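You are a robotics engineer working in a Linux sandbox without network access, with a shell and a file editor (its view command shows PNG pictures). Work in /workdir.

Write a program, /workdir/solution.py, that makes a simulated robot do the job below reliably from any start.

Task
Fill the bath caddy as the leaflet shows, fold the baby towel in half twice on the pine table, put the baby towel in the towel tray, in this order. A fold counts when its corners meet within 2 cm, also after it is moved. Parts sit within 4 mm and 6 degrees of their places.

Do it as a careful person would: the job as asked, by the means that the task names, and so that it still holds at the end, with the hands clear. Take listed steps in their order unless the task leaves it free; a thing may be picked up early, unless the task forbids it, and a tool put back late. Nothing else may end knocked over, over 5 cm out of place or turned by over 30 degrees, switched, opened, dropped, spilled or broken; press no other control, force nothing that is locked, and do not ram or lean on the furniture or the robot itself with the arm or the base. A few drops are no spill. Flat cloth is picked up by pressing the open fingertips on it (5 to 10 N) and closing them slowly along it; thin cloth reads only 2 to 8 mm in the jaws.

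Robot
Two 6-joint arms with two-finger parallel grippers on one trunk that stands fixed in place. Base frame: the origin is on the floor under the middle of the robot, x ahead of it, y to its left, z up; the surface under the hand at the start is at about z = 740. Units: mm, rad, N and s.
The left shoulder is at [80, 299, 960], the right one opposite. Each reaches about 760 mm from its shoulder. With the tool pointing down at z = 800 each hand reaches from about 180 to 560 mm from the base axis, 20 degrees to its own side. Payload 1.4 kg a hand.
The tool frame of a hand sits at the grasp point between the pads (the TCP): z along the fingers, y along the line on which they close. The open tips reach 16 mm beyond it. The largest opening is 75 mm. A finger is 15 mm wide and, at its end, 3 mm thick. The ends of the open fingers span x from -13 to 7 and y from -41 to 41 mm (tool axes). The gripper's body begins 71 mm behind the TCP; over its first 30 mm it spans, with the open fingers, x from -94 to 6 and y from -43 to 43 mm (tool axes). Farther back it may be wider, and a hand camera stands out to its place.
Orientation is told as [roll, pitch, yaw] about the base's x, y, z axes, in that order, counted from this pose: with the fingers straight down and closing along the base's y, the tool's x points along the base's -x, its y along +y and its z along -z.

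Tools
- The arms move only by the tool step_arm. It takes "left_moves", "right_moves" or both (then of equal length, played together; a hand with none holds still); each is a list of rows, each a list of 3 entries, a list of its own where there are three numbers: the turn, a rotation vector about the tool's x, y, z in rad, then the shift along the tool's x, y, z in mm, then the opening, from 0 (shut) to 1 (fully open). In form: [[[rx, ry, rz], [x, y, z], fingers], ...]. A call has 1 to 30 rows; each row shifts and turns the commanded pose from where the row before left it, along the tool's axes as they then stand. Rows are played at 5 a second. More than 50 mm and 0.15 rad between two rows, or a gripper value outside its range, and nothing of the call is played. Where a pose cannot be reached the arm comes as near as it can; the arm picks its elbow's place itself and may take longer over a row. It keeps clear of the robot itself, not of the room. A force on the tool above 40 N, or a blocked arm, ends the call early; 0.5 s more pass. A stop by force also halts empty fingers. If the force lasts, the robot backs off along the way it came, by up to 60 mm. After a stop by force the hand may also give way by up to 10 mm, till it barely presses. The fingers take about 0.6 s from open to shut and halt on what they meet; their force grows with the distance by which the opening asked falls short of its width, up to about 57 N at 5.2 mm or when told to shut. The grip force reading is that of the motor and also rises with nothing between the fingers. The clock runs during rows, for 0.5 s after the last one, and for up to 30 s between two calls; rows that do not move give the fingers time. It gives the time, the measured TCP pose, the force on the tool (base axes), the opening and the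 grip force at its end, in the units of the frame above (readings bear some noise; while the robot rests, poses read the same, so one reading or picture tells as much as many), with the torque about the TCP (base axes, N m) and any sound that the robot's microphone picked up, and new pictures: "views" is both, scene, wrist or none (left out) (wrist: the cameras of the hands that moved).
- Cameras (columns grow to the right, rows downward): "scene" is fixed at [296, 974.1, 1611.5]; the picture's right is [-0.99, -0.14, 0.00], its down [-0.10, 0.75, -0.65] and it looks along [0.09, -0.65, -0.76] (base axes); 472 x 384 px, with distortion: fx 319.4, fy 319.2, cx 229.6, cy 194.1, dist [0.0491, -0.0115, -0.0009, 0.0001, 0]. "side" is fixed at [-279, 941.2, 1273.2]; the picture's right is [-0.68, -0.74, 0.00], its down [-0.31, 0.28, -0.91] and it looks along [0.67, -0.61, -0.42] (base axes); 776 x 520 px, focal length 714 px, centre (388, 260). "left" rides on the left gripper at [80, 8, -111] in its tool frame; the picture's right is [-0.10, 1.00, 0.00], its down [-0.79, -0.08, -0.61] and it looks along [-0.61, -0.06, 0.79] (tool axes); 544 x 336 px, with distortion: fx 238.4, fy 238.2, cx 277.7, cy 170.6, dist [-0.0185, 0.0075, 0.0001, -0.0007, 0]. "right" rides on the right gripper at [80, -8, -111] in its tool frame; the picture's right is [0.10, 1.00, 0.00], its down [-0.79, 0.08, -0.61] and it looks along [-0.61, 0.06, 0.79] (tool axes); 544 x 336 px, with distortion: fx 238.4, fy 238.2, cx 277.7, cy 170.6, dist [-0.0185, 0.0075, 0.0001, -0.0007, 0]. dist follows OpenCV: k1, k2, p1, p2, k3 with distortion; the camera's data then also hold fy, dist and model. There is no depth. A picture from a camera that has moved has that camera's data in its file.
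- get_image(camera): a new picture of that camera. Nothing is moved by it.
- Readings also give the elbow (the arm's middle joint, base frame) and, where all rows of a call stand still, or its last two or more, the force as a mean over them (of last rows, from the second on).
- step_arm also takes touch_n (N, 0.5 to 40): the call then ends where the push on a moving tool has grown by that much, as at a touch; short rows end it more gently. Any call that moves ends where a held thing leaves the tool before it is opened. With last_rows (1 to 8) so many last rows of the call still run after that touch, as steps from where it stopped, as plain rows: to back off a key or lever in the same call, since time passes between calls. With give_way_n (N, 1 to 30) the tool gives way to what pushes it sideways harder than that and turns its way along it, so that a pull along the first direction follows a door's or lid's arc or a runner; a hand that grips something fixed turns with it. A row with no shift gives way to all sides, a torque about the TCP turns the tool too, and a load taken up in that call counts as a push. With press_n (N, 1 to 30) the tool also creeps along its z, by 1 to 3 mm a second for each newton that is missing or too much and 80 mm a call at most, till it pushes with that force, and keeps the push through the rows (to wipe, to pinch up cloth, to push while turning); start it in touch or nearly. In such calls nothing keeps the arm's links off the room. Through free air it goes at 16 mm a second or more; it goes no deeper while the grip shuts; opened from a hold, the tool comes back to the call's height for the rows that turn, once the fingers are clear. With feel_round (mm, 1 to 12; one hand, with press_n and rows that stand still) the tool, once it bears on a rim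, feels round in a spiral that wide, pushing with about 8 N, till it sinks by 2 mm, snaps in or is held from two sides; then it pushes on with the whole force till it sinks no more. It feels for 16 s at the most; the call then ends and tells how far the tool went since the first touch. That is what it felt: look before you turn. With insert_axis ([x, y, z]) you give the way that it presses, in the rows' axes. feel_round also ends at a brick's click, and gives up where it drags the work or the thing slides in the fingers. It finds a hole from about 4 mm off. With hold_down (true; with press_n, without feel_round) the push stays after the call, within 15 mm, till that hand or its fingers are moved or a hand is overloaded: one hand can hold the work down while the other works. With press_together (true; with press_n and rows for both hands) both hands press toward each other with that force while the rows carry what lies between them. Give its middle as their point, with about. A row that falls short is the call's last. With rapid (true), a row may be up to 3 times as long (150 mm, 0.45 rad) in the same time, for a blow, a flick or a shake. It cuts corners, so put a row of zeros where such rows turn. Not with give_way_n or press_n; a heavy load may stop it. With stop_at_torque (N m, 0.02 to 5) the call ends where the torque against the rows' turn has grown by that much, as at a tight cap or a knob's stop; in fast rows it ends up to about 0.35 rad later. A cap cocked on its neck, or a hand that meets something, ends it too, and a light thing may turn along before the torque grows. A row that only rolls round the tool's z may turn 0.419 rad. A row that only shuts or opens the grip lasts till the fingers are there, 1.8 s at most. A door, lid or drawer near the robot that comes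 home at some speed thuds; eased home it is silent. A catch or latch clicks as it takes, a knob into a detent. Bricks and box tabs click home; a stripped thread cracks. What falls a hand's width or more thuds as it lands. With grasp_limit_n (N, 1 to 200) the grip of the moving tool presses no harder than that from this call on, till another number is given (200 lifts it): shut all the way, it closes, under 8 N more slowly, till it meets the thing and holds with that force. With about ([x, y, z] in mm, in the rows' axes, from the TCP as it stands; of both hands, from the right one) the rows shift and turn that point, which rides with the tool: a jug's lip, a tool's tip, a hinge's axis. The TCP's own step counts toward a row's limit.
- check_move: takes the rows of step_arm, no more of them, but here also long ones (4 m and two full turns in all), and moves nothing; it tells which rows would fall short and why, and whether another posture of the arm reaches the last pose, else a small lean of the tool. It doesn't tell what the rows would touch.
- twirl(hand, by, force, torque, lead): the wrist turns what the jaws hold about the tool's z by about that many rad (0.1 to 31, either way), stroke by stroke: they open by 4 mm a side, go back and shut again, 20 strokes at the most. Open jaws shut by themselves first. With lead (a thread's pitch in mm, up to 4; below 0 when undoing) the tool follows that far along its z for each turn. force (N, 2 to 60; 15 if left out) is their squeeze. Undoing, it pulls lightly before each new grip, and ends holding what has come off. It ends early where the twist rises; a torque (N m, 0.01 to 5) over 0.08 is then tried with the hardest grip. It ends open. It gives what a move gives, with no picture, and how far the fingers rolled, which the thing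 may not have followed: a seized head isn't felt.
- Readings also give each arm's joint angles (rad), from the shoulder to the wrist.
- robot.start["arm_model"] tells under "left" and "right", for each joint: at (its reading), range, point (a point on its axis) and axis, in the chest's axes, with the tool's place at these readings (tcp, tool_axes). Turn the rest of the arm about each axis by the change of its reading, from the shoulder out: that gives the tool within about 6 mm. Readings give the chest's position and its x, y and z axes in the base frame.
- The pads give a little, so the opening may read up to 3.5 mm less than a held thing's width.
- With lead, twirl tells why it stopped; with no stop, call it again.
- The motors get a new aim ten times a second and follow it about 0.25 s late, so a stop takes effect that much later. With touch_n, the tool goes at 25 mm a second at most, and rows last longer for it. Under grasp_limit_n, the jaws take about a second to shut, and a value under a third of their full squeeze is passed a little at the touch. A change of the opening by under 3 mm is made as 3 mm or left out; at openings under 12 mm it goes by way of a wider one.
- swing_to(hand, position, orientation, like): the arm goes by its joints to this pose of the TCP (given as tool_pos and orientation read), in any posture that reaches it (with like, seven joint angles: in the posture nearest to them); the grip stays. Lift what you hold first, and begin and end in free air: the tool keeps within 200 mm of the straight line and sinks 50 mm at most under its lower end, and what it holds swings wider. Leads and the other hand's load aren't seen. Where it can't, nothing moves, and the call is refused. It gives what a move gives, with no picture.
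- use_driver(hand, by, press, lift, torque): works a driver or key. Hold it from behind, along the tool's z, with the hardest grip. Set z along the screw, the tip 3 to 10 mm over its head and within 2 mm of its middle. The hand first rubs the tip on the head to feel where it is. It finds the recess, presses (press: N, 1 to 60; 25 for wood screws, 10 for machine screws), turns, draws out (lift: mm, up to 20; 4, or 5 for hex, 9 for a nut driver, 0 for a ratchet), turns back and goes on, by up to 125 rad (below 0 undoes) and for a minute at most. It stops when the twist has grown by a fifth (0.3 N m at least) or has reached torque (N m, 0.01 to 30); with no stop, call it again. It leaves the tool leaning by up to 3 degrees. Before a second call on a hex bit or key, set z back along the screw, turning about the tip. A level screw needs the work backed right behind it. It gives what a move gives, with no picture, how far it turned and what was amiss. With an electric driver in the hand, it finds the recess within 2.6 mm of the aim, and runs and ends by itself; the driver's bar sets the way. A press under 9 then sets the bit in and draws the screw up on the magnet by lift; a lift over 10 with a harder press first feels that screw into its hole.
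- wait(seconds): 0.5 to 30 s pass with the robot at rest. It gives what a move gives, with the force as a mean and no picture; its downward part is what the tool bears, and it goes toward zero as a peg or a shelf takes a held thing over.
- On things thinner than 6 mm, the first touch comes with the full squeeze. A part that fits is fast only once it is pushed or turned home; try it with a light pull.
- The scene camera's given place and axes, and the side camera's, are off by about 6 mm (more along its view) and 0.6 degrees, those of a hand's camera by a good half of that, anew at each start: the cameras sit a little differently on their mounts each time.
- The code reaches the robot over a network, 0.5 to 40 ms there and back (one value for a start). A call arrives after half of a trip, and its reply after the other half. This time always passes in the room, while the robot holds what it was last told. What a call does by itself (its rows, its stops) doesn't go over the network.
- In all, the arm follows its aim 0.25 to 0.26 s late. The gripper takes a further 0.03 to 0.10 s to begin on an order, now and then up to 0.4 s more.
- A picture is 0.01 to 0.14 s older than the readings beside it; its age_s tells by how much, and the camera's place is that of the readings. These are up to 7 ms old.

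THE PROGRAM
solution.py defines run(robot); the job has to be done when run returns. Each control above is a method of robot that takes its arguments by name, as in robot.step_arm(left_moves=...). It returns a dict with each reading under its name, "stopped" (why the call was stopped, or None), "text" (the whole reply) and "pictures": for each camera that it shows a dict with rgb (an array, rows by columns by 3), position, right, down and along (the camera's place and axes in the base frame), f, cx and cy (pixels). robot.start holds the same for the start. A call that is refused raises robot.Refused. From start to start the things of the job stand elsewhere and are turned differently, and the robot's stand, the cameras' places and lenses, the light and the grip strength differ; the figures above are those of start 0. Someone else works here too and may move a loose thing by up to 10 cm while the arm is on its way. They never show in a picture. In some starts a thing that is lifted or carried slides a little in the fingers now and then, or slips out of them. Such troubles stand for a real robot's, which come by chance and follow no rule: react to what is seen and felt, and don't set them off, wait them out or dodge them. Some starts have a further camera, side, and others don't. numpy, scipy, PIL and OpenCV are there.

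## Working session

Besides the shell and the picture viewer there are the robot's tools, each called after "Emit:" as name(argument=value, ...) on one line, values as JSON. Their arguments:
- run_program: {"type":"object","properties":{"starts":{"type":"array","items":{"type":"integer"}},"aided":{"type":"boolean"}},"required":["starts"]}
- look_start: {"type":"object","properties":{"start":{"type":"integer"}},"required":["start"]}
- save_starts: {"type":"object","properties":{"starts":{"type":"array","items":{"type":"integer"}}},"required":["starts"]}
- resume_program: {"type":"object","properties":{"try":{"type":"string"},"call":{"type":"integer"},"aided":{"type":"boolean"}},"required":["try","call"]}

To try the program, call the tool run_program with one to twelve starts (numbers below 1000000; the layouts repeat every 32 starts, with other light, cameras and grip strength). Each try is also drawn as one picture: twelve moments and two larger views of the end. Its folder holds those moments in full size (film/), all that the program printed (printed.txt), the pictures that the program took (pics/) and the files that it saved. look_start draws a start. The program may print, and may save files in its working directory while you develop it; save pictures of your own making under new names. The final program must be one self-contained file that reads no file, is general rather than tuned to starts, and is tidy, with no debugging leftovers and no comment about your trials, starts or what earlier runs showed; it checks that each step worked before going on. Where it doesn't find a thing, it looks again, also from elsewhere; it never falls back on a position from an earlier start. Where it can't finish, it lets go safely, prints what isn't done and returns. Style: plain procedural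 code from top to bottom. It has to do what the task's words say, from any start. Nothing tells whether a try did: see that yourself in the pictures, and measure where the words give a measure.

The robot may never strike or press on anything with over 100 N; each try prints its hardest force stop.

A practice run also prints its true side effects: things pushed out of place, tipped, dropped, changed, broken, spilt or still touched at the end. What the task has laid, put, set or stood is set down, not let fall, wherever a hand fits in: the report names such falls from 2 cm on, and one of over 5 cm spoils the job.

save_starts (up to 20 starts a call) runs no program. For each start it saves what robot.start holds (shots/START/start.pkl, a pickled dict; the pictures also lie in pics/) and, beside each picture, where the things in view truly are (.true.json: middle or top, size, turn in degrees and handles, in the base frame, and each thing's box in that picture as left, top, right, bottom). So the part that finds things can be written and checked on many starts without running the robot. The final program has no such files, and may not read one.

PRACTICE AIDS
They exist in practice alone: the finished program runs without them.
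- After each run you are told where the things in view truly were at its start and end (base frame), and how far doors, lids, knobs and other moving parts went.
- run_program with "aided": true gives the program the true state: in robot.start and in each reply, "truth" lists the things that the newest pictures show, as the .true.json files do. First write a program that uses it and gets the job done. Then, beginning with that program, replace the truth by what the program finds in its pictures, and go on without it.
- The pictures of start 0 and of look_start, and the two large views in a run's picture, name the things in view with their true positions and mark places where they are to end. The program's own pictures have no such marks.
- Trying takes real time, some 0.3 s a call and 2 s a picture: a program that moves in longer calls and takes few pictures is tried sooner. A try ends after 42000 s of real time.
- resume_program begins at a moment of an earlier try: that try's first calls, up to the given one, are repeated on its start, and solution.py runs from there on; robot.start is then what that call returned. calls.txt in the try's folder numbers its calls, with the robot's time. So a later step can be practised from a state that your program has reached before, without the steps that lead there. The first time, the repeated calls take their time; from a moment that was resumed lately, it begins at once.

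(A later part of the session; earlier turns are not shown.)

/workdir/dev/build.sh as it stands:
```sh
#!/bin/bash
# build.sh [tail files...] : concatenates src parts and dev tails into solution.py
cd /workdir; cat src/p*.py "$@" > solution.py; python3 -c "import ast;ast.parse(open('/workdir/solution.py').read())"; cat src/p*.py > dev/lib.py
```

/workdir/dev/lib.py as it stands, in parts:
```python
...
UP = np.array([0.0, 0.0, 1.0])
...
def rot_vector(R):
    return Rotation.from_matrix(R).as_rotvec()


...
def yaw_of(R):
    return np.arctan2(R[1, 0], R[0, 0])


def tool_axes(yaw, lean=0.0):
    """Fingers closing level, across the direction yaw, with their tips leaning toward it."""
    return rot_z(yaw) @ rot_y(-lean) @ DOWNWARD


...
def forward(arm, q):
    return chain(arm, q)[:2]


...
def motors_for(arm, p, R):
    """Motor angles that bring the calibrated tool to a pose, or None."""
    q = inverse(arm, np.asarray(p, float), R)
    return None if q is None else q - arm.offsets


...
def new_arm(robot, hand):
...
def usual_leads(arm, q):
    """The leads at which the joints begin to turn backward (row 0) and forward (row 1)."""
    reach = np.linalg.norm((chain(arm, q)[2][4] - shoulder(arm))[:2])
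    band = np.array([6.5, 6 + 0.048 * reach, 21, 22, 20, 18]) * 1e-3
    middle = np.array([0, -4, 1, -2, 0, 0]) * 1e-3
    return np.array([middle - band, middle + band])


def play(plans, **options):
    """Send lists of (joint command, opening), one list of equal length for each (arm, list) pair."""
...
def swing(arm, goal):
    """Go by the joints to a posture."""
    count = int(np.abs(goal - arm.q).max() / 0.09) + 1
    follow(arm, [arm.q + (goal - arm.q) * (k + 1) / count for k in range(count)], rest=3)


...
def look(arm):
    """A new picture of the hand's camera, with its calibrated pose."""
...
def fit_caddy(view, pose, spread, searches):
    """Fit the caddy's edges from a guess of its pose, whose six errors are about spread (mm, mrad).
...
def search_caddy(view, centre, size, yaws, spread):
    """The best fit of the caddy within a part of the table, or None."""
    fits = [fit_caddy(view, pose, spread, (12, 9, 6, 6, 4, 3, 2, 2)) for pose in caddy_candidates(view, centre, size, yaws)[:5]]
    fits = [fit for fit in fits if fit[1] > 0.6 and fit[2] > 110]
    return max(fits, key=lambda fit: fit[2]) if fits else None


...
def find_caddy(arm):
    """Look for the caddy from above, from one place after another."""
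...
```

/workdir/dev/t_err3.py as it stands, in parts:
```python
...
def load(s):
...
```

```bash
cd /workdir; cat runs/010_start2/log.txt
```

```text
r5
   [ 1.9  0.  -0.  -1.6 -4.5 -3.1] [ 2.3 -0.4  0.5 -1.1 -3.2 -4.1]  mm [0.2 1.4 0. ] [-0.1  1.3  0. ] [-0.52, -1.62, 3.13] [0.1, 0.11, 0.07]
   [ 1.1  3.5 -2.4  2.5 -3.3 -3.7] [ 0.3  4.6 -3.5  3.9 -3.2 -4.1]  mm [-0.2  0.8 -0.7] [-0.3  0.4 -0.8] [0.12, -1.29, 3.32] [0.07, 0.1, 0.1]
   [  0.9  -2.2  -3.1   0.5  -5.6 -11. ] [  0.3  -2.4  -3.5  -0.1  -5.2 -11.1]  mm [0.6 0.9 1.6] [0.9 0.6 1.8] [-0.68, -1.53, 3.09] [0.07, 0.15, 0.09]
   [  2.9   6.3 -10.6  10.   -2.2  -6.8] [  2.3   6.6 -10.5   8.9  -3.2  -7.1]  mm [0.  1.2 0.3] [0.2 1.2 0.2] [0.18, -1.22, 3.58] [0.07, 0.09, 0.12]
   [-1.7  6.  -9.7 10.8 -7.7 -8.4] [-1.7  4.6 -8.5 10.9 -7.2 -7.1]  mm [-0.3  0.2  0.2] [-0.6  0.1  0.4] [0.15, -1.18, 3.27] [0.04, 0.13, 0.1]
   [ 1.   5.2 -8.5  4.8 -3.2 -9.8] [  0.3   6.6 -10.5   6.9  -3.2  -9.1]  mm [0.8 0.6 0.2] [0.8 0.4 0.2] [0.55, -1.29, 3.3] [0.07, 0.12, 0.09]
   [ -0.6   6.7 -11.5   9.6  -1.7  -5.3] [ -1.7   4.6 -10.5   8.9  -1.2  -5.1]  mm [ 0.5 -0.1  0.4] [ 0.5 -0.6  0.9] [-0.45, -1.24, 3.52] [0.11, 0.11, 0.09]
   [ -2.2  -2.3  -0.9   3.   -9.7 -13. ] [ -2.7  -2.4  -3.5   3.9 -10.2 -12.1]  mm [-0.5  0.1  1.1] [-0.1  0.1  1.8] [0.44, -1.25, 3.59] [0.06, 0.12, 0.12]
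lead [  6.5  21.4  22.  -24.   20.   18. ]
r3
   [ -3.4  -3.1  -1.5   6.7  -6.8 -17. ] [ -2.7  -3.4   0.5   5.9  -7.2 -18.1]  mm [-1.1 -1.1  1.5] [-1.5 -0.8  1.1] [0.25, -1.35, 3.24] [0.08, 0.13, 0.12]
   [ 2.3 -0.6 -1.9  5.6 -7.4 -9.4] [ 2.3 -2.4  0.5  5.9 -7.2 -9.1]  mm [-1.1  1.6  0.7] [-1.8  1.5  0.7] [0.45, -1.01, 3.17] [0.04, 0.09, 0.09]
   [-0.1  2.1 -5.5  3.6 -5.7 -8. ] [ 0.3  1.6 -4.5  1.9 -5.2 -9.1]  mm [0.4 0.6 0.6] [0.5 0.7 0.5] [0.27, -1.24, 3.45] [0.06, 0.1, 0.07]
   [ -3.8   3.6  -3.7  -0.1  -9.2 -10.6] [ -2.7   3.6  -3.5  -1.1  -8.2 -11.1]  mm [ 0.9 -0.3 -0.4] [ 1.  -0.  -0.4] [0.6, -1.4, 3.44] [0.03, 0.08, 0.11]
   [ -2.8   2.9 -14.6   9.9  -5.4 -12.6] [ -2.7   3.6 -17.5  12.9  -5.2 -12.1]  mm [ 1.4 -0.6  2.6] [ 1.4 -0.5  3.1] [-0.24, -1.4, 3.07] [0.04, 0.12, 0.08]
   [ 2.7  4.  -3.6  2.7 -6.7 -6.1] [ 2.3  3.6 -1.5  1.9 -7.2 -5.1]  mm [-0.1  1.9 -0.6] [-0.5  1.8 -1. ] [0.38, -1.38, 3.23] [0.06, 0.11, 0.12]
   [ -2.6  -4.6  -1.2   1.8  -7.  -12.5] [ -2.7  -3.4  -3.5   3.9  -7.2 -12.1]  mm [ 0.  -0.4  2. ] [ 0.  -0.4  2.1] [-0.38, -1.38, 2.75] [0.06, 0.11, 0.11]
   [  2.2 -12.5  14.9  -6.1  -4.9  -6.8] [  2.3 -10.4  14.5  -5.1  -5.2  -7.1]  mm [-2.3  1.1  0.9] [-2.5  1.2  0.2] [0.63, -1.1, 3.31] [0.05, 0.09, 0.11]
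lead [  6.5  21.4  22.  -24.   20.   18. ]
h
   [  2.2 -12.9  15.5  -6.3  -4.9  -6.8] [  2.3 -10.4  14.5  -5.1  -5.2  -7.1]  mm [-2.4  1.1  0.9] [-2.5  1.2  0.2] [1.01, -1.16, 3.31] [0.06, 0.12, 0.11]
   [  2.2 -12.9  15.5  -6.3  -4.9  -6.8] [  2.3 -10.4  14.5  -5.1  -5.2  -7.1]  mm [-2.4  1.1  0.9] [-2.5  1.2  0.2] [1.16, -0.98, 3.35] [0.02, 0.11, 0.1]
   [  2.2 -12.9  15.5  -6.3  -4.9  -6.8] [  2.3 -10.4  14.5  -5.1  -5.2  -7.1]  mm [-2.4  1.1  0.9] [-2.5  1.2  0.2] [1.18, -1.11, 3.38] [0.06, 0.1, 0.09]
   [  2.2 -12.9  15.5  -6.3  -4.9  -6.8] [  2.3 -10.4  14.5  -5.1  -5.2  -7.1]  mm [-2.4  1.1  0.9] [-2.5  1.2  0.2] [1.04, -0.97, 3.61] [0.05, 0.12, 0.11]
   [  2.2 -12.9  15.5  -6.3  -4.9  -6.8] [  2.3 -10.4  14.5  -5.1  -5.2  -7.1]  mm [-2.4  1.1  0.9] [-2.5  1.2  0.2] [0.95, -1.06, 3.5] [0.09, 0.16, 0.1]
   [  2.2 -12.9  15.5  -6.3  -4.9  -6.8] [  2.3 -10.4  14.5  -5.1  -5.2  -7.1]  mm [-2.4  1.1  0.9] [-2.5  1.2  0.2] [1.04, -1.05, 3.18] [0.05, 0.12, 0.1]
   [  2.2 -12.9  15.5  -6.3  -4.9  -6.8] [  2.3 -10.4  14.5  -5.1  -5.2  -7.1]  mm [-2.4  1.1  0.9] [-2.5  1.2  0.2] [0.92, -1.08, 3.25] [0.02, 0.12, 0.09]
   [  2.2 -12.9  15.5  -6.3  -4.9  -6.8] [  2.3 -10.4  14.5  -5.1  -5.2  -7.1]  mm [-2.4  1.1  0.9] [-2.5  1.2  0.2] [1.11, -1.15, 3.36] [0.04, 0.12, 0.1]
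lead [  6.5  21.4  22.  -24.   20.   18. ]
r5
   [ 1.6 -8.2  4.   7.2 -4.9 -8.6] [ 2.3 -9.4  3.5  6.2 -4.4 -7.7]  mm [-2.5 -0.8  1.8] [-2.3 -0.4  2.3] [0.9, -0.81, 3.2] [-0.02, 0.13, 0.11]
   [-1.3 -3.4 -2.7  6.9 -7.  -9.2] [-0.7 -3.4 -1.5  6.2 -6.4 -7.7]  mm [-0.7 -0.1  1.8] [-0.9 -0.1  1.5] [0.55, -1.08, 3.01] [0.0, 0.11, 0.09]
   [  4.6 -12.   10.9   0.7  -4.1  -4.2] [  4.3 -12.4  12.5   1.2  -4.4  -5.7]  mm [-3.5 -0.2  1.4] [-3.8 -0.6  1.1] [0.79, -1.16, 3.29] [-0.02, 0.16, 0.09]
   [-1.1 -6.7  9.7 -2.6 -8.1 -7. ] [-0.7 -5.4  8.5 -2.8 -8.4 -7.7]  mm [-1.7 -0.6 -0.2] [-1.5 -0.2 -0.3] [0.88, -1.11, 3.82] [-0.01, 0.15, 0.08]
   [ -0.4  -6.1   6.6   1.2  -6.5 -10.4] [ 1.3 -7.4  6.5  1.2 -6.4 -8.7]  mm [-1.6 -0.7  0.4] [-2.  -0.2  0.9] [0.69, -1.19, 3.08] [-0.01, 0.14, 0.11]
   [  3.  -11.    9.1   3.4  -3.2  -7. ] [  2.3 -10.4   8.5   3.2  -2.4  -7.7]  mm [-3.  -0.9  1.5] [-2.5 -1.   1.4] [1.06, -0.75, 3.4] [-0.01, 0.16, 0.13]
   [  2.7 -15.   16.7  -3.3  -5.7  -6. ] [  2.3 -14.4  15.5  -2.8  -6.4  -7.7]  mm [-3.5 -0.9  1. ] [-3.3 -0.8  1.1] [0.81, -0.92, 3.35] [-0.03, 0.11, 0.11]
   [  2.  -11.4  12.3  -0.8  -6.2  -8.8] [  1.3 -10.4  12.5  -0.8  -8.4  -8.7]  mm [-2.9 -0.7  0.8] [-3.  -0.7  0.4] [1.04, -0.9, 3.24] [0.01, 0.13, 0.11]
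lead [  6.5  20.   22.  -24.   20.   18. ]
r3
   [  2.7 -21.3  27.4 -10.4  -5.8  -7.5] [  2.3 -21.4  26.5  -9.8  -6.4  -7.7]  mm [-4.2 -1.6  0.5] [-4.1 -1.6  0.8] [0.69, -0.93, 3.13] [-0.01, 0.13, 0.1]
   [ 3.4 -9.2 14.9 -8.7 -7.2 -7.1] [ 2.3 -9.4 13.5 -7.8 -8.4 -7.7]  mm [-2.6  0.6 -0.6] [-2.3  0.6 -0.2] [1.05, -1.0, 3.25] [-0.03, 0.14, 0.1]
   [ 3.1  2.6 -1.7 -1.7 -5.2 -6.7] [ 2.3  1.6 -0.5 -3.8 -6.4 -7.7]  mm [-0.5  2.  -0.5] [-0.2  2.1 -0.5] [0.55, -1.31, 3.53] [-0.02, 0.15, 0.1]
   [  1.1  -3.2  -4.1   9.9  -4.4 -10. ] [  1.3  -2.4  -5.5  11.2  -6.4 -10.7]  mm [-1.2  0.   2.1] [-1.4  0.3  2.1] [0.96, -1.08, 3.09] [-0.02, 0.12, 0.09]
   [ -2.2  -7.1   2.8   3.4  -6.6 -11.9] [ -2.7  -9.4   3.5   3.2  -6.4 -12.7]  mm [-0.7 -0.8  1.7] [-0.6 -1.   2.3] [0.05, -1.75, 2.61] [0.01, 0.14, 0.09]
   [  2.3 -15.7  20.1  -6.8  -6.3 -10.2] [  1.3 -14.4  19.5  -5.8  -8.4 -10.7]  mm [-3.3 -1.   0.4] [-3.4 -1.1  0. ] [0.86, -0.95, 2.99] [-0.02, 0.16, 0.08]
   [  8.5 -14.8  12.8  -2.4  -4.2  -0.9] [  9.3 -14.4  12.5  -2.8  -4.4  -0.7]  mm [-4.4  1.1  1.9] [-4.5  1.5  1.8] [1.07, -0.83, 2.79] [-0.03, 0.14, 0.11]
   [  1.  -18.6  22.7  -7.3  -8.6  -6.4] [  1.3 -17.4  22.5  -7.8  -9.4  -7.7]  mm [-3.8 -1.4  0.7] [-3.8 -1.1  0.3] [1.05, -0.94, 2.99] [0.01, 0.15, 0.09]
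lead [  6.5  20.   22.  -24.   20.   18. ]
h
   [  1.  -18.6  22.7  -7.3  -8.6  -6.4] [  1.3 -17.4  22.5  -7.8  -9.4  -7.7]  mm [-3.8 -1.4  0.7] [-3.8 -1.1  0.3] [1.1, -0.74, 3.08] [-0.04, 0.15, 0.08]
   [  1.  -18.6  22.7  -7.3  -8.6  -6.4] [  1.3 -17.4  22.5  -7.8  -9.4  -7.7]  mm [-3.8 -1.4  0.7] [-3.8 -1.1  0.3] [0.91, -0.88, 3.4] [0.0, 0.11, 0.13]
   [  1.  -18.6  22.7  -7.3  -8.6  -6.4] [  1.3 -17.4  22.5  -7.8  -9.4  -7.7]  mm [-3.8 -1.4  0.7] [-3.8 -1.1  0.3] [1.11, -0.86, 3.08] [-0.01, 0.15, 0.06]
   [  1.  -18.6  22.7  -7.3  -8.6  -6.4] [  1.3 -17.4  22.5  -7.8  -9.4  -7.7]  mm [-3.8 -1.4  0.7] [-3.8 -1.1  0.3] [1.12, -0.98, 3.22] [-0.03, 0.1, 0.11]
   [  1.  -18.6  22.7  -7.3  -8.6  -6.4] [  1.3 -17.4  22.5  -7.8  -9.4  -7.7]  mm [-3.8 -1.4  0.7] [-3.8 -1.1  0.3] [1.06, -1.03, 3.24] [0.0, 0.11, 0.08]
   [  1.  -18.6  22.7  -7.3  -8.6  -6.4] [  1.3 -17.4  22.5  -7.8  -9.4  -7.7]  mm [-3.8 -1.4  0.7] [-3.8 -1.1  0.3] [0.94, -1.15, 3.16] [-0.01, 0.09, 0.09]
   [  1.  -18.6  22.7  -7.3  -8.6  -6.4] [  1.3 -17.4  22.5  -7.8  -9.4  -7.7]  mm [-3.8 -1.4  0.7] [-3.8 -1.1  0.3] [1.08, -0.87, 3.16] [-0.03, 0.12, 0.1]
   [  1.  -18.6  22.7  -7.3  -8.6  -6.4] [  1.3 -17.4  22.5  -7.8  -9.4  -7.7]  mm [-3.8 -1.4  0.7] [-3.8 -1.1  0.3] [1.33, -1.12, 3.08] [-0.01, 0.11, 0.09]
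lead [  6.5  20.   22.  -24.   20.   18. ]
```

```bash
cd /workdir; cat > dev/tail_nudge.py <<'EOF'

import pickle,time
np.set_printoptions(precision=1,suppress=True,linewidth=220)
def run(robot):
    f=open('log.txt','w');P=lambda *a:print(*a,file=f,flush=True)
    L,Rt=new_arm(robot,'left'),new_arm(robot,'right')
    swing(Rt,motors_for(Rt,[300,-330,1000],tool_axes(0,.1)))
    cad=find_caddy(L);out=[]
    p,R=np.array([450,320,900.]),tool_axes(0,.2);swing(L,motors_for(L,p,R));goal=motors_for(L,p,R)
    for mode in ['r5','r3']:
        P(mode)
        for it in range(8):
            U=usual_leads(L,goal)
            d=goal-motors_for(L,p+(12 if mode=='r5' else 40)*UP,R);s=np.where(d>=0,1,-1);d=s*np.maximum(np.abs(d),.02)
            fw=np.where(s>0,U[1],U[0]);bw=np.where(s>0,U[0],U[1]);n=int(mode[1:])
            cmds=[goal-d+bw]*3+[goal-d+d*k/n+fw for k in range(n+1)]+[goal+fw]*4
            r=play([(L,[(c,1.) for c in cmds])]);q=L.q.copy()
            v=look(L);out.append((q,L.q.copy(),L.command.copy(),v))
    pickle.dump((cad,out),open('log.pkl','wb'))
EOF
dev/build.sh dev/tail_nudge.py; cat > tmp/t2.py <<'EOF'
import sys,pickle;sys.path[:0]=['tmp','dev']
from lib import *
np.set_printoptions(precision=2,suppress=True,linewidth=220)
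cad,out=pickle.load(open(sys.argv[1],'rb'))
arm=Record(side=1,shift=np.zeros(3))
v0=out[0][3]
f0=search_caddy(v0,cad[0],(560,560),yaw_of(cad[1])+np.radians([-4,0,4]),[30,30,25,90,90,90]);print(f0[1:3])
c0=f0[0]
for q,q2,c,v in out:
    f=fit_caddy(v,c0,[10,10,10,30,30,30],(8,6,4,2,2,2))
    # true tool pose if caddy is at c0
    turn=c0[1]@f[0][1].T
    tp=c0[0]+turn@(v.tool[0]-f[0][0]);tR=turn@v.tool[1]
    print('read',v.tool[0]-v0.tool[0],rot_vector(v.tool[1]@v0.tool[1].T)*1e3,' true',tp-v0.tool[0],rot_vector(tR@v0.tool[1].T)*1e3,(q2-q)*1e3)
EOF
```

```text
(no output)
```

Emit:
run_program(starts=[2], aided=true)

```text
start 2: the program ran to its end; ended at 60 s after 36 calls; force stops 0; side effects: none; picture: runs/011_start2/film.png
truly, at the start (base frame, mm): bath caddy middle [464.0, 318.0, 760.0], turned -92.0 degrees; bath foam bottle middle [516.0, 555.0, 802.0], turned -66.0 degrees; shampoo bottle middle [469.0, 700.0, 799.0], turned 146.0 degrees; body milk bottle middle [608.0, 455.0, 794.0], turned -162.0 degrees; massage oil bottle middle [320.0, 694.0, 789.0], turned 178.0 degrees; caddy divider middle [361.0, 597.0, 769.0], turned -87.0 degrees; caddy divider middle [364.0, 545.0, 769.0], turned -87.0 degrees; baby soap middle [285.0, 625.0, 752.0], turned -90.0 degrees; cream jar middle [309.0, 470.0, 763.0], turned -91.0 degrees; little duck middle [300.0, 370.0, 764.0], turned 152.0 degrees; baby hairbrush middle [275.0, 222.0, 805.0], turned -104.0 degrees; bath thermometer middle [336.0, 210.0, 797.0], turned -104.0 degrees; baby towel middle [433.0, 31.0, 745.0], its own corners [[263.0, 159.0, 743.0], [266.0, -101.0, 743.0], [602.0, -75.0, 743.0], [602.0, 152.0, 743.0]], 94% lying open; pine table top [595.0, 200.0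, 740.0], turned -90.0 degrees; towel tray top [483.0, -239.0, 744.0], turned -100.0 degrees; slotted block middle [363.0, 571.0, 750.0], turned -87.0 degrees
truly, at the end (base frame, mm): bath caddy middle [464.0, 318.0, 760.0], turned -92.0 degrees; bath foam bottle middle [516.0, 555.0, 802.0], turned -66.0 degrees; shampoo bottle middle [469.0, 700.0, 799.0], turned 146.0 degrees; body milk bottle middle [608.0, 455.0, 794.0], turned -162.0 degrees; massage oil bottle middle [320.0, 694.0, 789.0], turned 178.0 degrees; caddy divider middle [361.0, 597.0, 769.0], turned -87.0 degrees; caddy divider middle [364.0, 545.0, 769.0], turned -87.0 degrees; baby soap middle [285.0, 625.0, 752.0], turned -90.0 degrees; cream jar middle [309.0, 470.0, 763.0], turned -91.0 degrees; little duck middle [300.0, 370.0, 764.0], turned 152.0 degrees; baby hairbrush middle [275.0, 222.0, 805.0], turned -104.0 degrees; bath thermometer middle [336.0, 210.0, 797.0], turned -104.0 degrees; baby towel middle [433.0, 31.0, 745.0], its own corners [[263.0, 159.0, 743.0], [266.0, -101.0, 743.0], [602.0, -75.0, 743.0], [602.0, 152.0, 743.0]], 94% lying open; pine table top [595.0, 200.0, 740.0], turned -90.0 degrees; towel tray top [483.0, -239.0, 744.0], turned -100.0 degrees; brush block middle [306.0, 217.0, 756.0], turned -104.0 degrees
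```

```bash
cd /workdir; python3 tmp/t2.py runs/011_start2/log.pkl
```

```text
(np.float64(1.0), 249)
read [0. 0. 0.] [0. 0. 0.]  true [0.03 0.03 0.02] [-0.11  0.25 -0.1 ] [ 0.    1.17 -3.16  3.54  0.05 -0.1 ]
read [ 0.64 -0.08 -0.56] [-1.16 -4.63 -3.17]  true [ 1.    0.2  -0.39] [-1.33 -2.34 -4.39] [-0.13 -0.69  0.68  0.32  0.08 -0.57]
read [-1.2  -0.1  -1.99] [-2.08  6.46  1.63]  true [-1.09  0.06 -1.8 ] [-2.23  6.7   1.27] [ 0.81  0.88 -1.5   1.41  1.28  0.94]
read [-0.42 -0.1  -1.8 ] [ 0.79  0.3  -2.59]  true [-0.47  0.17 -1.6 ] [ 0.71  2.39 -2.87] [-0.22  0.85 -1.62  0.81 -0.35  1.  ]
read [-0.06  0.57 -0.58] [ 0.55 -5.41  2.23]  true [-0.01  0.45 -0.77] [ 0.18 -4.08  0.31] [-0.19  1.95 -4.23  4.01 -0.46  0.03]
read [ 0.56  2.   -1.13] [ 2.25 -1.52  0.3 ]  true [ 0.76  1.67 -0.94] [ 1.16 -0.81 -1.25] [ 0.37  0.54 -2.31  2.94  0.02  0.02]
read [ 1.74  1.37 -1.61] [ 0.82 -1.09 -1.78]  true [ 1.6   1.42 -1.12] [-0.05  0.04 -3.1 ] [-0.91  2.35 -3.34  2.31 -1.05 -1.81]
read [ 1.83  1.7  -0.66] [ 2.25 -5.28 -1.04]  true [ 1.91  1.64 -0.25] [ 0.78 -3.72 -2.08] [-0.21  1.66 -2.23  2.09  0.06  0.51]
read [ 2.16 -0.88 -0.34] [-0.68 -3.21 -0.31]  true [ 2.23 -0.42 -0.08] [-0.81 -1.35 -0.51] [-0.97  1.47 -2.52  2.38  0.49 -0.88]
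read [ 0.07  0.92 -1.97] [-0.67  2.86  1.84]  true [ 0.39  0.94 -1.67] [-0.93  4.42  0.68] [-0.38 -0.94  0.26  0.91 -0.57 -1.84]
read [0.01 1.67 0.02] [ 2.08 -1.31 -0.29]  true [-0.01  1.32  0.15] [ 1.57 -0.86 -1.43] [-0.24  1.45 -3.19  3.1   0.11 -0.2 ]
read [ 0.23  1.79 -2.5 ] [ 0.11 -1.16 -1.17]  true [ 0.47  1.46 -2.43] [-0.03  0.9  -2.33] [-0.22  1.04 -2.51  2.13  0.13  0.39]
read [0.51 0.16 0.3 ] [ 0.39 -3.03  2.19]  true [0.57 0.29 0.41] [-0.07 -1.22  1.38] [ 0.57  1.47 -2.73  3.01  0.81  0.62]
read [0.99 2.1  0.25] [1.12 2.17 0.99]  true [1.38 1.95 0.57] [-0.49  4.18 -0.57] [-0.49  0.81 -1.89  2.35  0.14  0.41]
read [ 2.1  -0.01 -0.02] [ 1.65  3.28 -2.21]  true [2.34 0.07 0.1 ] [ 1.98  3.56 -1.73] [ 0.29  1.5  -3.8   4.42  0.79  1.34]
read [ 0.85 -0.23 -0.15] [-0.   -1.75 -5.24]  true [ 0.85  0.11 -0.  ] [-0.56 -0.22 -5.37] [-0.25  1.13 -2.18  1.93  1.14  0.2 ]
```

```bash
cd /workdir; cat > dev/tail_nudge.py <<'EOF'

import pickle,time
np.set_printoptions(precision=1,suppress=True,linewidth=220)
def run(robot):
    f=open('log.txt','w');P=lambda *a:print(*a,file=f,flush=True)
    L,Rt=new_arm(robot,'left'),new_arm(robot,'right')
    swing(Rt,motors_for(Rt,[300,-330,1000],tool_axes(0,.1)))
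    out={}
    q0=motors_for(L,[430,280,1000],tool_axes(0,.3));s=np.array([1,1,-1,-1,1,1.])
    for step,n,m in [(1,1,40),(3,1,40),(10,1,24),(3,6,30),(10,6,24),(3,20,12)]:
        swing(L,q0-s*.08);U=usual_leads(L,q0);fw=np.where(s>0,U[1],U[0]);c=q0+fw
        play([(L,[(c-s*.01*k,1.) for k in range(8,-1,-1)])]);rec=[]
        for it in range(m):
            r=play([(L,[(c+s*step*1e-3*(k+1)/n,1.) for k in range(n)])]);c=L.command.copy()
            rec.append((c,L.q.copy(),r['left_force'],r['left_ft_torque']))
        out[step,n]=rec
    pickle.dump(out,open('log.pkl','wb'))
EOF
dev/build.sh dev/tail_nudge.py; cat > tmp/t3.py <<'EOF'
import sys,pickle;sys.path[:0]=['tmp','dev']
from lib import *
np.set_printoptions(precision=1,suppress=True,linewidth=250)
out=pickle.load(open(sys.argv[1],'rb'))
arm=Record(side=1,shift=np.zeros(3))
for key,rec in out.items():
    C=np.array([r[0] for r in rec]);Q=np.array([r[1] for r in rec]);Ld=C-Q;m=Ld.mean(0)
    E=[]
    for c,q in zip(C,Q):
        (p,R),(p2,R2)=forward(arm,c-m),forward(arm,q);E.append(np.r_[p2-p,rot_vector(R2@R.T)*1e3])
    E=np.array(E);print(key,'lead',m*1e3,'sd',Ld.std(0)*1e3,'cart sd',E.std(0),'diff sd',np.diff(E,axis=0).std(0)/2**.5)
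    if key[1]==1 or key==(3,6):
        print(np.diff(Q,axis=0).T[:,:30]*1e3)
    if key[0]==10: print(E.T)
EOF
```

```text
(no output)
```

Emit:
run_program(starts=[2], aided=true)

```text
start 2: the program ran to its end; ended at 258 s after 183 calls; force stops 0; side effects: none; picture: runs/012_start2/film.png
truly, at the start (base frame, mm): bath caddy middle [464.0, 318.0, 760.0], turned -92.0 degrees; bath foam bottle middle [516.0, 555.0, 802.0], turned -66.0 degrees; shampoo bottle middle [469.0, 700.0, 799.0], turned 146.0 degrees; body milk bottle middle [608.0, 455.0, 794.0], turned -162.0 degrees; massage oil bottle middle [320.0, 694.0, 789.0], turned 178.0 degrees; caddy divider middle [361.0, 597.0, 769.0], turned -87.0 degrees; caddy divider middle [364.0, 545.0, 769.0], turned -87.0 degrees; baby soap middle [285.0, 625.0, 752.0], turned -90.0 degrees; cream jar middle [309.0, 470.0, 763.0], turned -91.0 degrees; little duck middle [300.0, 370.0, 764.0], turned 152.0 degrees; baby hairbrush middle [275.0, 222.0, 805.0], turned -104.0 degrees; bath thermometer middle [336.0, 210.0, 797.0], turned -104.0 degrees; baby towel middle [433.0, 31.0, 745.0], its own corners [[263.0, 159.0, 743.0], [266.0, -101.0, 743.0], [602.0, -75.0, 743.0], [602.0, 152.0, 743.0]], 94% lying open; pine table top [595.0, 200.0, 740.0], turned -90.0 degrees; towel tray top [483.0, -239.0, 744.0], turned -100.0 degrees; slotted block middle [363.0, 571.0, 750.0], turned -87.0 degrees
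truly, at the end (base frame, mm): bath caddy middle [464.0, 318.0, 760.0], turned -92.0 degrees; bath foam bottle middle [516.0, 555.0, 802.0], turned -66.0 degrees; shampoo bottle middle [469.0, 700.0, 799.0], turned 146.0 degrees; body milk bottle middle [608.0, 455.0, 794.0], turned -162.0 degrees; massage oil bottle middle [320.0, 694.0, 789.0], turned 178.0 degrees; caddy divider middle [361.0, 597.0, 769.0], turned -87.0 degrees; caddy divider middle [364.0, 545.0, 769.0], turned -87.0 degrees; baby soap middle [285.0, 625.0, 752.0], turned -90.0 degrees; cream jar middle [309.0, 470.0, 763.0], turned -91.0 degrees; little duck middle [300.0, 370.0, 764.0], turned 152.0 degrees; baby hairbrush middle [275.0, 222.0, 805.0], turned -104.0 degrees; bath thermometer middle [336.0, 210.0, 797.0], turned -104.0 degrees; baby towel middle [433.0, 31.0, 745.0], its own corners [[263.0, 159.0, 743.0], [266.0, -101.0, 743.0], [602.0, -75.0, 743.0], [602.0, 152.0, 743.0]], 94% lying open; pine table top [595.0, 200.0, 740.0], turned -90.0 degrees; towel tray top [483.0, -239.0, 744.0], turned -100.0 degrees; brush block middle [306.0, 217.0, 756.0], turned -104.0 degrees
```

```bash
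cd /workdir; python3 tmp/t3.py runs/012_start2/log.pkl
```

```text
(1, 1) lead [  8.9  18.5 -15.4 -16.1  17.4  15. ] sd [1.6 3.5 4.7 3.1 2.5 2.7] cart sd [1.2 0.4 0.6 2.  3.8 2.3] diff sd [0.5 0.3 0.3 1.3 1.8 1. ]
[[ 1.3  0.1  1.4  1.5  0.9  1.3  0.   0.1  0.   5.1 -0.4  0.   0.   0.3  2.5  0.4  0.   6.7 -0.5  1.6  0.9  0.  -0.2  1.7  1.   1.9  0.1  3.  -0.5  1.8]
 [ 0.7  2.8  0.4 -0.2  3.5  4.7  0.   0.8  0.   0.4 -0.6  0.  -0.  -0.   1.5  3.1  0.   1.3 -0.1  0.3  3.3  1.2  1.2  5.1  6.4 -0.   2.2 -0.1 -0.  -0.7]
 [-2.1 -0.2 -0.   0.2 -3.7 -9.2  0.  -0.8  0.  -1.2  0.5  0.   0.5  0.   1.  -5.3  0.  -1.8  0.3  0.  -0.3 -3.1  0.3 -6.5 -6.  -0.4 -3.9 -0.3  0.4  0.1]
 [-1.7 -0.5 -1.5 -0.3  0.2  1.6  0.  -2.   0.  -9.3 -3.9  0.  -0.4 -0.  -0.5  0.2  0.  -3.8 -1.2 -0.3  0.1  0.8 -0.5  0.4 -0.4  0.4 -0.4 -9.6 -0.4 -1.3]
 [ 2.2  0.1  2.8  3.8  0.3  0.3  0.  -0.1  0.   2.5 -0.6  0.   0.   0.1  0.9  0.   0.  10.1  0.1  0.5  0.7 -0.  -0.1  0.2  4.6  0.6 -0.   3.8 -0.2  0.2]
 [ 1.2  0.1 -0.6 -0.5  0.9  1.3  0.   0.1  0.   3.   1.6  0.   0.   0.3  2.3  0.4  0.   3.6  0.5  1.5  1.8  0.  -0.2  0.7  7.6  1.8  0.1  2.9 -0.5  0.8]]
(3, 1) lead [  8.   17.8 -13.1 -17.4  16.2  12.8] sd [1.9 3.4 5.3 3.6 2.  2.8] cart sd [1.1 0.6 0.7 1.5 3.3 2.3] diff sd [0.6 0.5 0.4 1.2 2.4 1.8]
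[[  1.8   3.    3.5   4.8  -0.4   3.9   2.2   6.4   3.    3.5   3.8   0.9   5.2   2.3   2.7   1.8   2.7   0.    4.6   3.7   3.1   7.2   0.8   3.8   4.6   0.3   5.    5.8   0.2  -0.7]
 [  2.1   5.8   4.8   1.3   3.6   0.4  -1.1   2.4   6.5   8.6   4.1   4.9  -0.5   3.7   4.   -0.7   1.6   6.4   5.2  -1.2   3.6  -1.    2.1  11.2   0.6   1.4   2.3   2.1   1.5   3.8]
 [ -4.7  -6.3  -2.8  -3.2  -2.   -1.2   2.3  -2.3  -4.9 -11.9  -6.6  -6.1   1.9  -3.7  -3.7   1.7  -3.2  -5.4  -9.5   2.   -2.9   0.6   2.4 -19.4   0.9  -1.5  -0.   -2.2  -0.5  -0.6]
 [ -4.5  -1.7  -6.   -4.1  -0.6  -8.2  -4.2  -5.2  -1.5   1.2  -2.5   1.2 -10.3   2.3  -0.2 -12.    0.6  -3.    0.5  -2.8 -10.6  -1.   -2.2   3.3  -3.2  -1.8  -2.9  -6.1  -1.   -2.2]
 [  0.3   6.6   2.3   3.6  -0.1   4.9   1.3   8.    3.7   1.5   2.6   2.3   4.    5.2   0.9   4.3  -0.4   0.    4.1   4.6   2.5   6.9   3.8   1.8   3.4   0.6   3.2   7.1   0.1   0.7]
 [  1.8  -0.9   1.5   5.6  -0.4   9.5   4.    3.2   4.7   1.4   1.7   0.9   3.1   8.7   2.5   0.7   1.6   0.    5.2   1.6   1.    9.4   4.5   1.6   3.3   1.2   2.8   9.    0.2  -0.6]]
(10, 1) lead [  6.1  19.6 -17.4 -19.   16.4  12.7] sd [1.8 4.  6.2 4.1 2.3 2.1] cart sd [0.9 0.5 1.  1.9 3.1 2.1] diff sd [0.7 0.4 0.8 1.6 3.3 2.6]
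[[  9.5  10.4   7.2  14.7  11.7   9.5   9.8   8.7  13.3   6.    9.6   8.3  10.7  12.8   8.8  11.4  12.    7.8  10.4   9.3  10.8  10.7   7.1]
 [  9.4   8.7  17.2   4.8  14.1  10.6   4.4   9.5  15.1   3.2  19.5   8.5  13.6  -0.5   7.6  12.5   7.8  15.9   7.5   4.   10.2  19.2   2.9]
 [-10.  -14.1 -16.3  -5.6 -13.2 -14.   -6.4  -8.5 -19.   -2.8 -17.7 -10.9 -11.3   0.1  -4.   -9.7  -8.  -20.  -12.7   1.4  -5.  -24.6  -0.7]
 [-11.6  -7.8  -3.8 -13.   -9.3  -4.2 -17.   -4.5  -7.5 -15.7  -5.3  -8.1 -10.3 -14.1 -15.7  -6.1  -8.1  -4.  -14.5 -14.4 -11.5  -4.6 -14.9]
 [ 13.2  10.8   7.4  12.7  14.3   7.5  11.1   7.3  15.2   5.7  10.5   7.3   9.3  15.5   8.1  10.5  11.2   8.4  10.7  11.4   7.2  12.2   8.1]
 [ 13.9   6.1  12.4  10.1  13.7   6.   13.6   5.2  13.    6.1  11.4  13.6   3.1  13.6  12.6   5.6  14.6   9.   10.2  12.5   6.1  10.8  10.6]]
[[-0.2  0.2  0.4  0.5  0.1  0.8  0.3  1.  -0.7  0.8  0.4  1.2  0.9  1.4 -0.1 -0.1 -1.  -2.  -1.1  0.4 -1.  -1.7  0.2 -0.6]
 [ 0.3 -0.3 -0.5 -1.1  0.4  0.5  0.5  0.4  0.1  0.8 -0.4 -0.5 -0.7 -0.5 -0.1 -0.3  0.   0.8  0.1  0.4 -0.3  0.3  0.6 -0.6]
 [-2.  -1.8 -0.2 -1.3 -0.5 -1.2 -0.5  0.9  0.4  1.   1.8  0.   0.7 -0.4  1.2  0.7 -0.7 -0.5 -0.4  2.   1.3 -0.4 -0.1  0.4]
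 [ 4.4  2.5  0.4  3.8  1.3 -1.4 -0.6 -0.1  0.4 -3.2 -0.6 -0.8  3.1  0.5 -2.4  0.7 -2.5 -1.6 -1.  -0.1 -0.1 -0.3 -1.7  0.7]
 [ 1.2 -1.  -4.   3.1 -0.5  1.   3.6 -5.6  1.3 -0.6 -5.4  1.   0.4  3.1 -2.1 -4.3  2.8  3.9  6.1 -3.6 -3.2  1.3  1.  -1.4]
 [ 2.8 -2.3  1.5 -2.8  1.  -2.3  1.8 -2.1  2.   0.6  1.9 -0.1 -3.8  3.4  0.5 -2.1  2.9  0.3 -0.3 -0.3 -3.9  1.5  0.4 -2. ]]
(3, 6) lead [  8.   28.4 -34.   -6.9  14.1  16.8] sd [ 3.1  6.2 10.3  5.6  3.   4.7] cart sd [1.5 1.  0.8 2.6 3.6 3.3] diff sd [0.8 0.6 0.4 1.8 3.2 1.4]
[[  1.6   6.5  -0.6   0.5   2.4   3.4   4.3   4.3   2.4   3.5   2.2  -0.5   0.7   5.2   1.7   4.6   4.5   0.8   3.1   3.3   6.7   3.7   3.5   1.5  10.9  -0.6   0.2   6.1   1.4]
 [ -0.2   1.9  -1.2  -0.4   6.6   0.8  -0.3   5.7   0.2   3.7   0.7   2.6  -0.2   6.1   3.9   1.9   0.7   5.7   0.2   0.9   0.1   5.8   6.2  -3.    5.6   0.9   3.1   2.8   5.8]
 [  0.6  -2.    2.4   1.3  -7.   -2.5   1.2  -4.2   0.5  -3.2  -0.1   0.1  -0.5  -5.5  -2.4  -2.3  -2.8  -4.8  -1.6  -0.1   2.   -3.4  -7.    4.2  -2.9  -0.7  -4.5  -0.8  -8.1]
 [ -0.5  -0.3 -10.2  -2.8   0.4 -10.4  -0.8  -3.6  -0.7 -10.5  -0.5   0.3 -13.3  -1.5   1.5   0.3  -2.6  -4.8 -10.6  -2.6  -1.7  -0.2  -7.   -4.2  -2.8  -3.   -0.5  -3.5   1.4]
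 [  0.2  12.5   0.5   1.1   0.8   3.8   1.4   7.7   0.8   4.3   0.7  -0.1   0.7   6.9   2.3   7.9   1.9   0.3   2.4   2.    7.9   1.7   6.7   0.3   7.9   1.4   0.1   6.6   0.6]
 [  0.6  10.9  -0.4   0.5   2.2   3.3   4.1   2.2   2.3   1.4   2.   -0.5  -0.2   7.7   0.6  -0.4   5.2   0.8   1.1   4.9   7.1   4.4   1.3   0.5  12.    3.1   0.2   3.8   1.3]]
(10, 6) lead [  2.3  35.2 -38.3 -11.4   6.7  14.7] sd [1.9 3.9 5.  3.2 2.7 2.6] cart sd [1.  0.5 1.4 2.1 3.7 2.2] diff sd [0.9 0.5 0.8 1.9 3.2 2.2]
[[ 1.   1.3  0.4  1.   1.1 -1.2 -1.4  0.  -1.4 -1.8  1.2 -0.4  0.9 -0.1 -0.6 -1.2 -1.3  0.9  1.3 -0.7  0.9 -0.1  0.2 -0. ]
 [ 0.2  0.  -0.2  1.4 -0.6 -0.9  0.  -0.5 -0.2  0.5  0.6  0.2 -1.1 -0.7  0.3 -0.4 -0.1 -0.1  0.   0.8  0.3  0.  -0.1  0.5]
 [-0.9 -1.7 -2.8 -1.6 -1.  -2.  -0.4 -0.7 -1.4 -0.7  0.3  1.4 -0.1  1.4 -0.3  0.9  0.6  1.3  1.8 -0.1  2.1  2.9  1.4  1.5]
 [-2.9  1.9  2.6  0.4  1.6  3.6  0.7 -1.5 -1.1 -6.5  0.7  2.2  0.7 -0.2 -2.   0.2  0.4 -1.4 -1.1 -1.4  2.7  2.2  0.9  0. ]
 [ 1.1  3.   4.   2.3 -1.3  5.2  1.9  0.8  4.8  4.   1.3 -1.3 -2.7 -4.9  3.9 -0.1  1.9  0.2 -8.5  1.9 -4.7 -7.1 -2.4 -2.6]
 [-3.4 -3.4 -0.6 -0.8  0.3  1.8  1.4 -0.6  1.5 -1.8  2.5 -2.5  2.1 -0.8  4.8 -1.4 -1.5 -0.5 -1.1  0.8 -1.2 -2.7  3.2  3.6]]
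(3, 20) lead [  9.5  26.5  -6.8 -24.5   0.4  22.6] sd [ 4.5  5.6 17.5  9.9  4.8  4.6] cart sd [1.5 2.6 2.7 5.8 2.5 2.5] diff sd [0.5 0.3 0.6 2.4 1.8 1.9]
```

```bash
cd /workdir; cat > tmp/t4.py <<'EOF'
import sys,pickle;sys.path[:0]=['tmp','dev']
from lib import *
np.set_printoptions(precision=1,suppress=True,linewidth=250)
out=pickle.load(open(sys.argv[1],'rb'))
arm=Record(side=1,shift=np.zeros(3))
m=np.array([8,18.5,-15.4,-17,16.5,13.5])*1e-3
for key,rec in out.items():
    C=np.array([r[0] for r in rec]);Q=np.array([r[1] for r in rec])
    E=[]
    for c,q in zip(C,Q):
        (p,R),(p2,R2)=forward(arm,c-m),forward(arm,q);E.append(np.r_[R.T@(p2-p),rot_vector(R.T@R2)*1e3])
    (p,R),(p2,R2)=forward(arm,C[0]),forward(arm,C[1])
    print(key,'row',np.round(R.T@(p2-p)/key[1],3).tolist(),np.round(rot_vector(R.T@R2)*1e3/key[1],3).tolist());print(np.array(E).T[:,:30])
EOF
python3 tmp/t4.py runs/012_start2/log.pkl; head -c 1500 runs/012_start2/calls.txt; tail -3 runs/012_start2/calls.txt | cut -c1-600
```

```text
(1, 1) row [-0.465, 0.245, 0.194] [0.713, -0.982, 0.058]
[[ 1.6  1.   1.5  1.6  2.1  1.8  0.2  0.7  0.5  1.  -1.2 -1.5 -1.1 -0.6 -0.1  0.6 -0.2  0.3 -0.6 -0.4  0.   0.7  0.5  1.1  0.1 -0.7 -0.3 -0.9 -2.8 -2.4]
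 [ 0.1 -0.1 -0.3 -0.5 -0.8 -0.8 -0.6 -0.8 -1.1 -1.3 -0.  -0.2 -0.5 -0.7 -0.9 -0.2 -0.3 -0.6  0.2 -0.3  0.1  0.2 -0.1 -0.4 -0.1 -0.4  0.  -0.2  0.2 -0.3]
 [ 0.1 -0.2  0.5  0.5  0.3  0.6  0.1 -0.1 -0.  -0.2 -0.1 -0.2 -0.4 -0.5 -0.7 -0.2 -0.4 -0.6 -0.5 -0.6 -0.7  0.2 -0.2  0.1  0.4  1.3  1.   0.8  0.9  0.8]
 [-2.5 -1.2 -2.  -0.3  2.3  1.6  0.9  0.1 -0.6 -1.3 -0.7 -1.8 -2.5 -3.2 -3.9 -4.6 -5.3 -6.1  1.3  0.9  0.2 -0.2 -0.9 -1.6 -2.6  1.   0.3 -0.4  1.9  1.2]
 [ 2.4  0.4  3.3  3.3  4.2  5.2  3.2  4.1  3.1  4.1 -5.  -8.  -7.  -6.  -5.  -2.1 -3.1 -2.1 -5.2 -5.2 -4.2 -0.2 -0.2  1.8  1.8  2.9  3.9  2.9 -6.1 -5.1]
 [ 2.8  2.7  2.7  0.8 -1.2 -1.2 -1.3 -1.3 -1.3 -1.4 -3.2 -1.3 -1.4 -1.4 -1.5 -1.6 -1.6 -1.6 -4.5 -3.5 -3.6 -2.8 -2.8 -2.9 -3.9  2.6  2.6  2.5  2.7  2.6]]
(3, 1) row [-1.391, 0.746, 0.583] [2.122, -2.961, 0.185]
[[ 1.7  0.8  0.4 -0.2 -0.7  0.3 -0.7  0.3 -0.1 -0.  -1.2 -2.  -1.8 -2.4 -1.3 -0.7 -1.8 -1.1 -1.5 -2.4 -1.2 -2.9 -1.8 -0.1 -2.7 -1.8 -1.2 -0.4 -1.   0.1]
 [ 0.  -0.1 -0.9 -0.6  0.1 -0.9 -0.6 -0.5 -0.1 -0.1  0.2  0.6 -0.2  0.5  0.1  0.3 -0.5 -0.2 -1.  -0.4 -0.5 -0.4  0.8 -0.1  0.4  1.   0.1  0.9  1.7  0.9]
 [ 0.5 -0.1  0.1  0.9  0.3  0.6  0.3 -0.  -0.   0.8  0.8  0.5  0.4  0.4  0.3  0.4  0.4 -0.3  0.5 -0.1 -0.7 -0.1 -1.  -0.3 -0.8 -1.  -1.3 -1.  -1.1 -1.2]
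 [-1.  -3.2  0.4 -0.4 -0.2 -2.4 -0.5 -2.   2.   2.6  0.9  0.2  0.2  0.5  2.9  1.   2.7 -0.6 -2.5 -2.  -0.6 -1.2  1.1  2.8  1.2  1.1 -0.3 -0.8  2.   0.3]
 [ 6.3  2.2  3.1  2.  -1.1  2.9 -3.1 -3.1 -5.1 -2.1 -1.1 -3.1 -0.1 -6.  -0.8  2.3 -5.6 -3.5 -2.4 -3.2 -2.1 -9.  -7.7 -2.3 -4.2 -3.  -1.7  0.4 -3.1  0.2]
 [ 2.7  2.6 -1.3 -3.3 -2.5 -2.7  3.   4.7  1.8  3.5  1.4 -0.6 -0.8 -2.7  3.5  3.2  2.4  1.2  0.9  1.7 -0.4 -2.2  0.3  3.6  1.6  0.3  0.9 -1.3  2.3  1.9]]
(10, 1) row [-4.603, 2.604, 1.946] [6.871, -10.042, 0.758]
[[ 1.8  1.4  0.6  0.9  1.   0.7  0.9 -0.3  1.5 -0.1 -0.1 -0.2 -0.2 -0.1  0.5  0.7  2.2  3.   2.1 -0.3  1.2  2.7  0.9  1.3]
 [ 1.   0.5  0.3 -0.3  1.1  1.3  1.3  1.2  0.8  1.5  0.3  0.3  0.1  0.3  0.5  0.4  0.7  1.4  0.7  1.   0.2  0.8  1.3 -0. ]
 [ 1.8  1.6  0.2  1.3  0.4  1.2  0.4 -0.7 -0.8 -0.8 -1.7  0.3 -0.4  0.7 -1.4 -0.9 -0.1 -0.8 -0.5 -1.9 -1.9 -1.  -0.2 -0.9]
 [-5.6 -2.2 -1.4 -3.2 -2.1  1.6 -0.6  0.3 -1.6  2.2 -0.8  0.3 -1.6 -2.4  1.4 -0.1  0.4  0.9  0.7 -0.2  1.6 -0.9  0.9  0.1]
 [ 4.1  1.9 -1.2  6.1  2.2  3.8  6.2 -2.8  3.9  2.  -2.8  3.6  3.5  5.5  0.4 -1.4  5.   6.3  8.6 -1.  -0.3  3.7  3.3  1.3]
 [-2.3  2.  -2.2  2.7 -1.6  0.5 -3.2  1.1 -3.  -2.9 -2.7 -1.6  3.5 -4.3 -2.6  1.3 -5.3 -2.8 -2.3 -0.7  2.3 -3.  -2.8  0.8]]
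(3, 6) row [-0.232, 0.124, 0.097] [0.354, -0.493, 0.031]
[[-1.3  0.1  1.   0.5  1.6  1.5 -0.3  1.2  0.9  2.2  0.4  1.7  3.4  1.4  1.3  2.6  3.5  3.4  2.7  1.   1.8  3.3  4.2  2.3  3.6  4.   4.4  4.6  5.1  4.9]
 [ 0.9  0.8  0.9 -0.1 -0.9 -0.8 -0.8  0.  -0.3 -0.1 -0.3 -0.3 -1.3 -1.9 -1.5 -2.  -2.4 -1.5 -2.  -2.  -1.6 -0.8 -0.2 -0.7 -1.   1.8  0.6 -0.2  0.5  0.1]
 [ 1.4  0.9  0.6  0.6  0.2  0.5  0.2 -0.3  0.5  0.1  0.6  0.2  0.6  0.4  0.9  1.2  0.7 -0.1  0.6  0.1 -0.1 -0.3  0.5  1.   0.3  1.1  0.8  0.5  0.7  0.6]
 [-0.2 -2.7  5.7  4.5  3.4  1.2  2.1  0.   4.3  2.2  3.5  1.5 -0.5 -1.9  1.2  0.9  5.2  3.6  1.6  1.  -0.2  3.3  1.9  5.3  3.1  5.   4.8  3.   5.5  3.8]
 [-0.7  2.2  5.2 -0.9  0.   2.9 -6.1 -3.1 -2.2  0.8 -6.2 -3.2  2.9 -8.1 -5.9  0.1  3.   1.2  0.3 -8.6 -7.4 -4.2  1.  -3.9 -3.7 -1.4 -1.   0.3  1.4  3.7]
 [-1.1 -2.2  2.4  2.4  2.3  2.1  2.1  1.9 -0.1 -0.4 -2.2 -2.4 -2.8 -3.6 -1.  -2.3 -7.3 -6.5 -6.6 -8.3 -6.7 -6.1 -5.7 -7.5 -8.6 -7.2 -3.7 -4.1 -6.2 -6.7]]
(10, 6) row [-0.767, 0.434, 0.324] [1.145, -1.674, 0.126]
[[  3.5   3.4   4.6   3.6   3.2   5.7   5.3   4.    5.6   5.6   2.4   3.4   2.8   3.    4.2   4.    4.2   1.9   1.2   3.8   1.2   1.6   2.    2.1]
 [  0.8   0.6   0.5   2.   -0.   -0.4   0.4  -0.1   0.2   0.9   1.    0.3  -0.8  -0.6   0.4  -0.3  -0.1  -0.    0.    0.8   0.2  -0.3  -0.3   0.3]
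 [  0.2   0.9   1.6   0.6   0.    0.1  -1.6  -0.9  -0.9  -1.9  -1.7  -3.4  -1.5  -3.3  -2.2  -3.6  -3.4  -3.1  -3.4  -2.9  -4.   -5.3  -3.8  -4.2]
 [ 11.7   7.2   5.6   7.8   6.2   3.8   6.5   9.2   8.   14.2   5.7   6.5   5.7   7.7   6.9   7.6   7.4   8.5   8.2   7.7   5.    6.1   4.1   4.5]
 [  2.    3.8   4.7   2.8  -1.    5.4   2.    0.8   4.5   3.6   0.8  -1.5  -3.4  -5.6   2.5  -1.    1.   -1.1  -9.8   0.3  -5.9  -8.2  -4.3  -4.7]
 [ -4.2  -2.8  -5.2  -5.7  -6.1  -7.1  -7.6  -6.5  -8.6  -7.6  -8.5  -3.   -7.7  -5.2 -11.8  -4.9  -5.   -6.5  -4.8  -7.8  -3.2  -1.7  -7.9  -8.6]]
(3, 20) row [-0.07, 0.037, 0.029] [0.106, -0.148, 0.009]
[[  2.3   0.8   0.4   0.6   0.5  -0.4  -1.4  -1.6  -1.5  -4.1  -5.6  -4.9]
 [  0.5  -0.1  -1.1  -1.9  -2.6  -3.4  -4.4  -4.6  -5.4  -7.1  -7.   -8.1]
 [ -1.4  -2.2  -3.2  -3.1  -3.7  -4.7  -5.5  -6.1  -6.   -7.9  -7.6  -7.6]
 [  7.2  13.1  11.9  12.6  12.5  11.7  19.2  18.4  20.6  26.9  23.1  25.8]
 [ -4.7  -8.9  -7.   -6.1  -6.2  -7.3  -9.4  -8.5  -7.3 -13.4 -13.5 -10.4]
 [ -5.8  -8.7  -8.8  -6.   -6.1  -8.1  -9.1 -11.1  -4.7  -6.4  -8.4  -6.8]]
1 3.4 s step_arm
2 7.1 s step_arm
3 9.4 s step_arm
4 10.2 s step_arm
5 10.9 s step_arm
6 11.6 s step_arm
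7 12.3 s step_arm
8 13.1 s step_arm
9 13.8 s step_arm
10 14.5 s step_arm
11 15.3 s step_arm
12 16.0 s step_arm
13 16.7 s step_arm
14 17.5 s step_arm
15 18.2 s step_arm
16 18.9 s step_arm
17 19.6 s step_arm
18 20.4 s step_arm
19 21.1 s step_arm
20 21.8 s step_arm
21 22.6 s step_arm
22 23.3 s step_arm
23 24.0 s step_arm
24 24.8 s step_arm
25 25.5 s step_arm
26 26.2 s step_arm
27 26.9 s step_arm
28 27.8 s step_arm
29 28.7 s step_arm
30 29.4 s step_arm
31 30.2 s step_arm
32 31.0 s step_arm
33 31.7 s step_arm
34 32.5 s step_arm
35 33.2 s step_arm
36 33.9 s step_arm
37 34.6 s step_arm
38 35.4 s step_arm
39 36.1 s step_arm
40 36.8 s step_arm
41 37.6 s step_arm
42 38.3 s step_arm
43 39.0 s step_arm
44 40.8 s step_arm
45 43.1 s step_arm
46 43.8 s step_arm
47 44.6 s step_arm
48 45.3 s step_arm
49 46.0 s step_arm
50 46.8 s step_arm
51 47.5 s step_arm
52 48.2 s step_arm
53 48.9 s step_arm
54 49.7 s step_arm
55 50.4 s step_arm
56 51.1 s step_arm
57 52.1 s step_arm
58 52.8 s step_arm
59 53.7 s step_arm
60 54.5 s step_arm
61 55.2 s step_arm
62 55.9 s step_arm
63 56.6 s step_arm
64 57.4 s step_arm
65 58.2 s step_arm
66 58.9 s step_arm
67 59.7 s step_arm
68 60.4 s step_arm
69 61.1 s step_arm
70 62.0 s step_arm
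71 62.7 s step_arm
72 63.6 s step_arm
73 64.3 s step_arm
74 65.2 s step_arm
75 65.9 s step_arm
76 66.6 s step_arm
77 67.4 s step_arm
78 68.1 s step_arm
79 68.8 s step_arm
80 69.7 s s181 248.7 s step_arm
182 253.2 s step_arm
183 257.8 s step_arm
```

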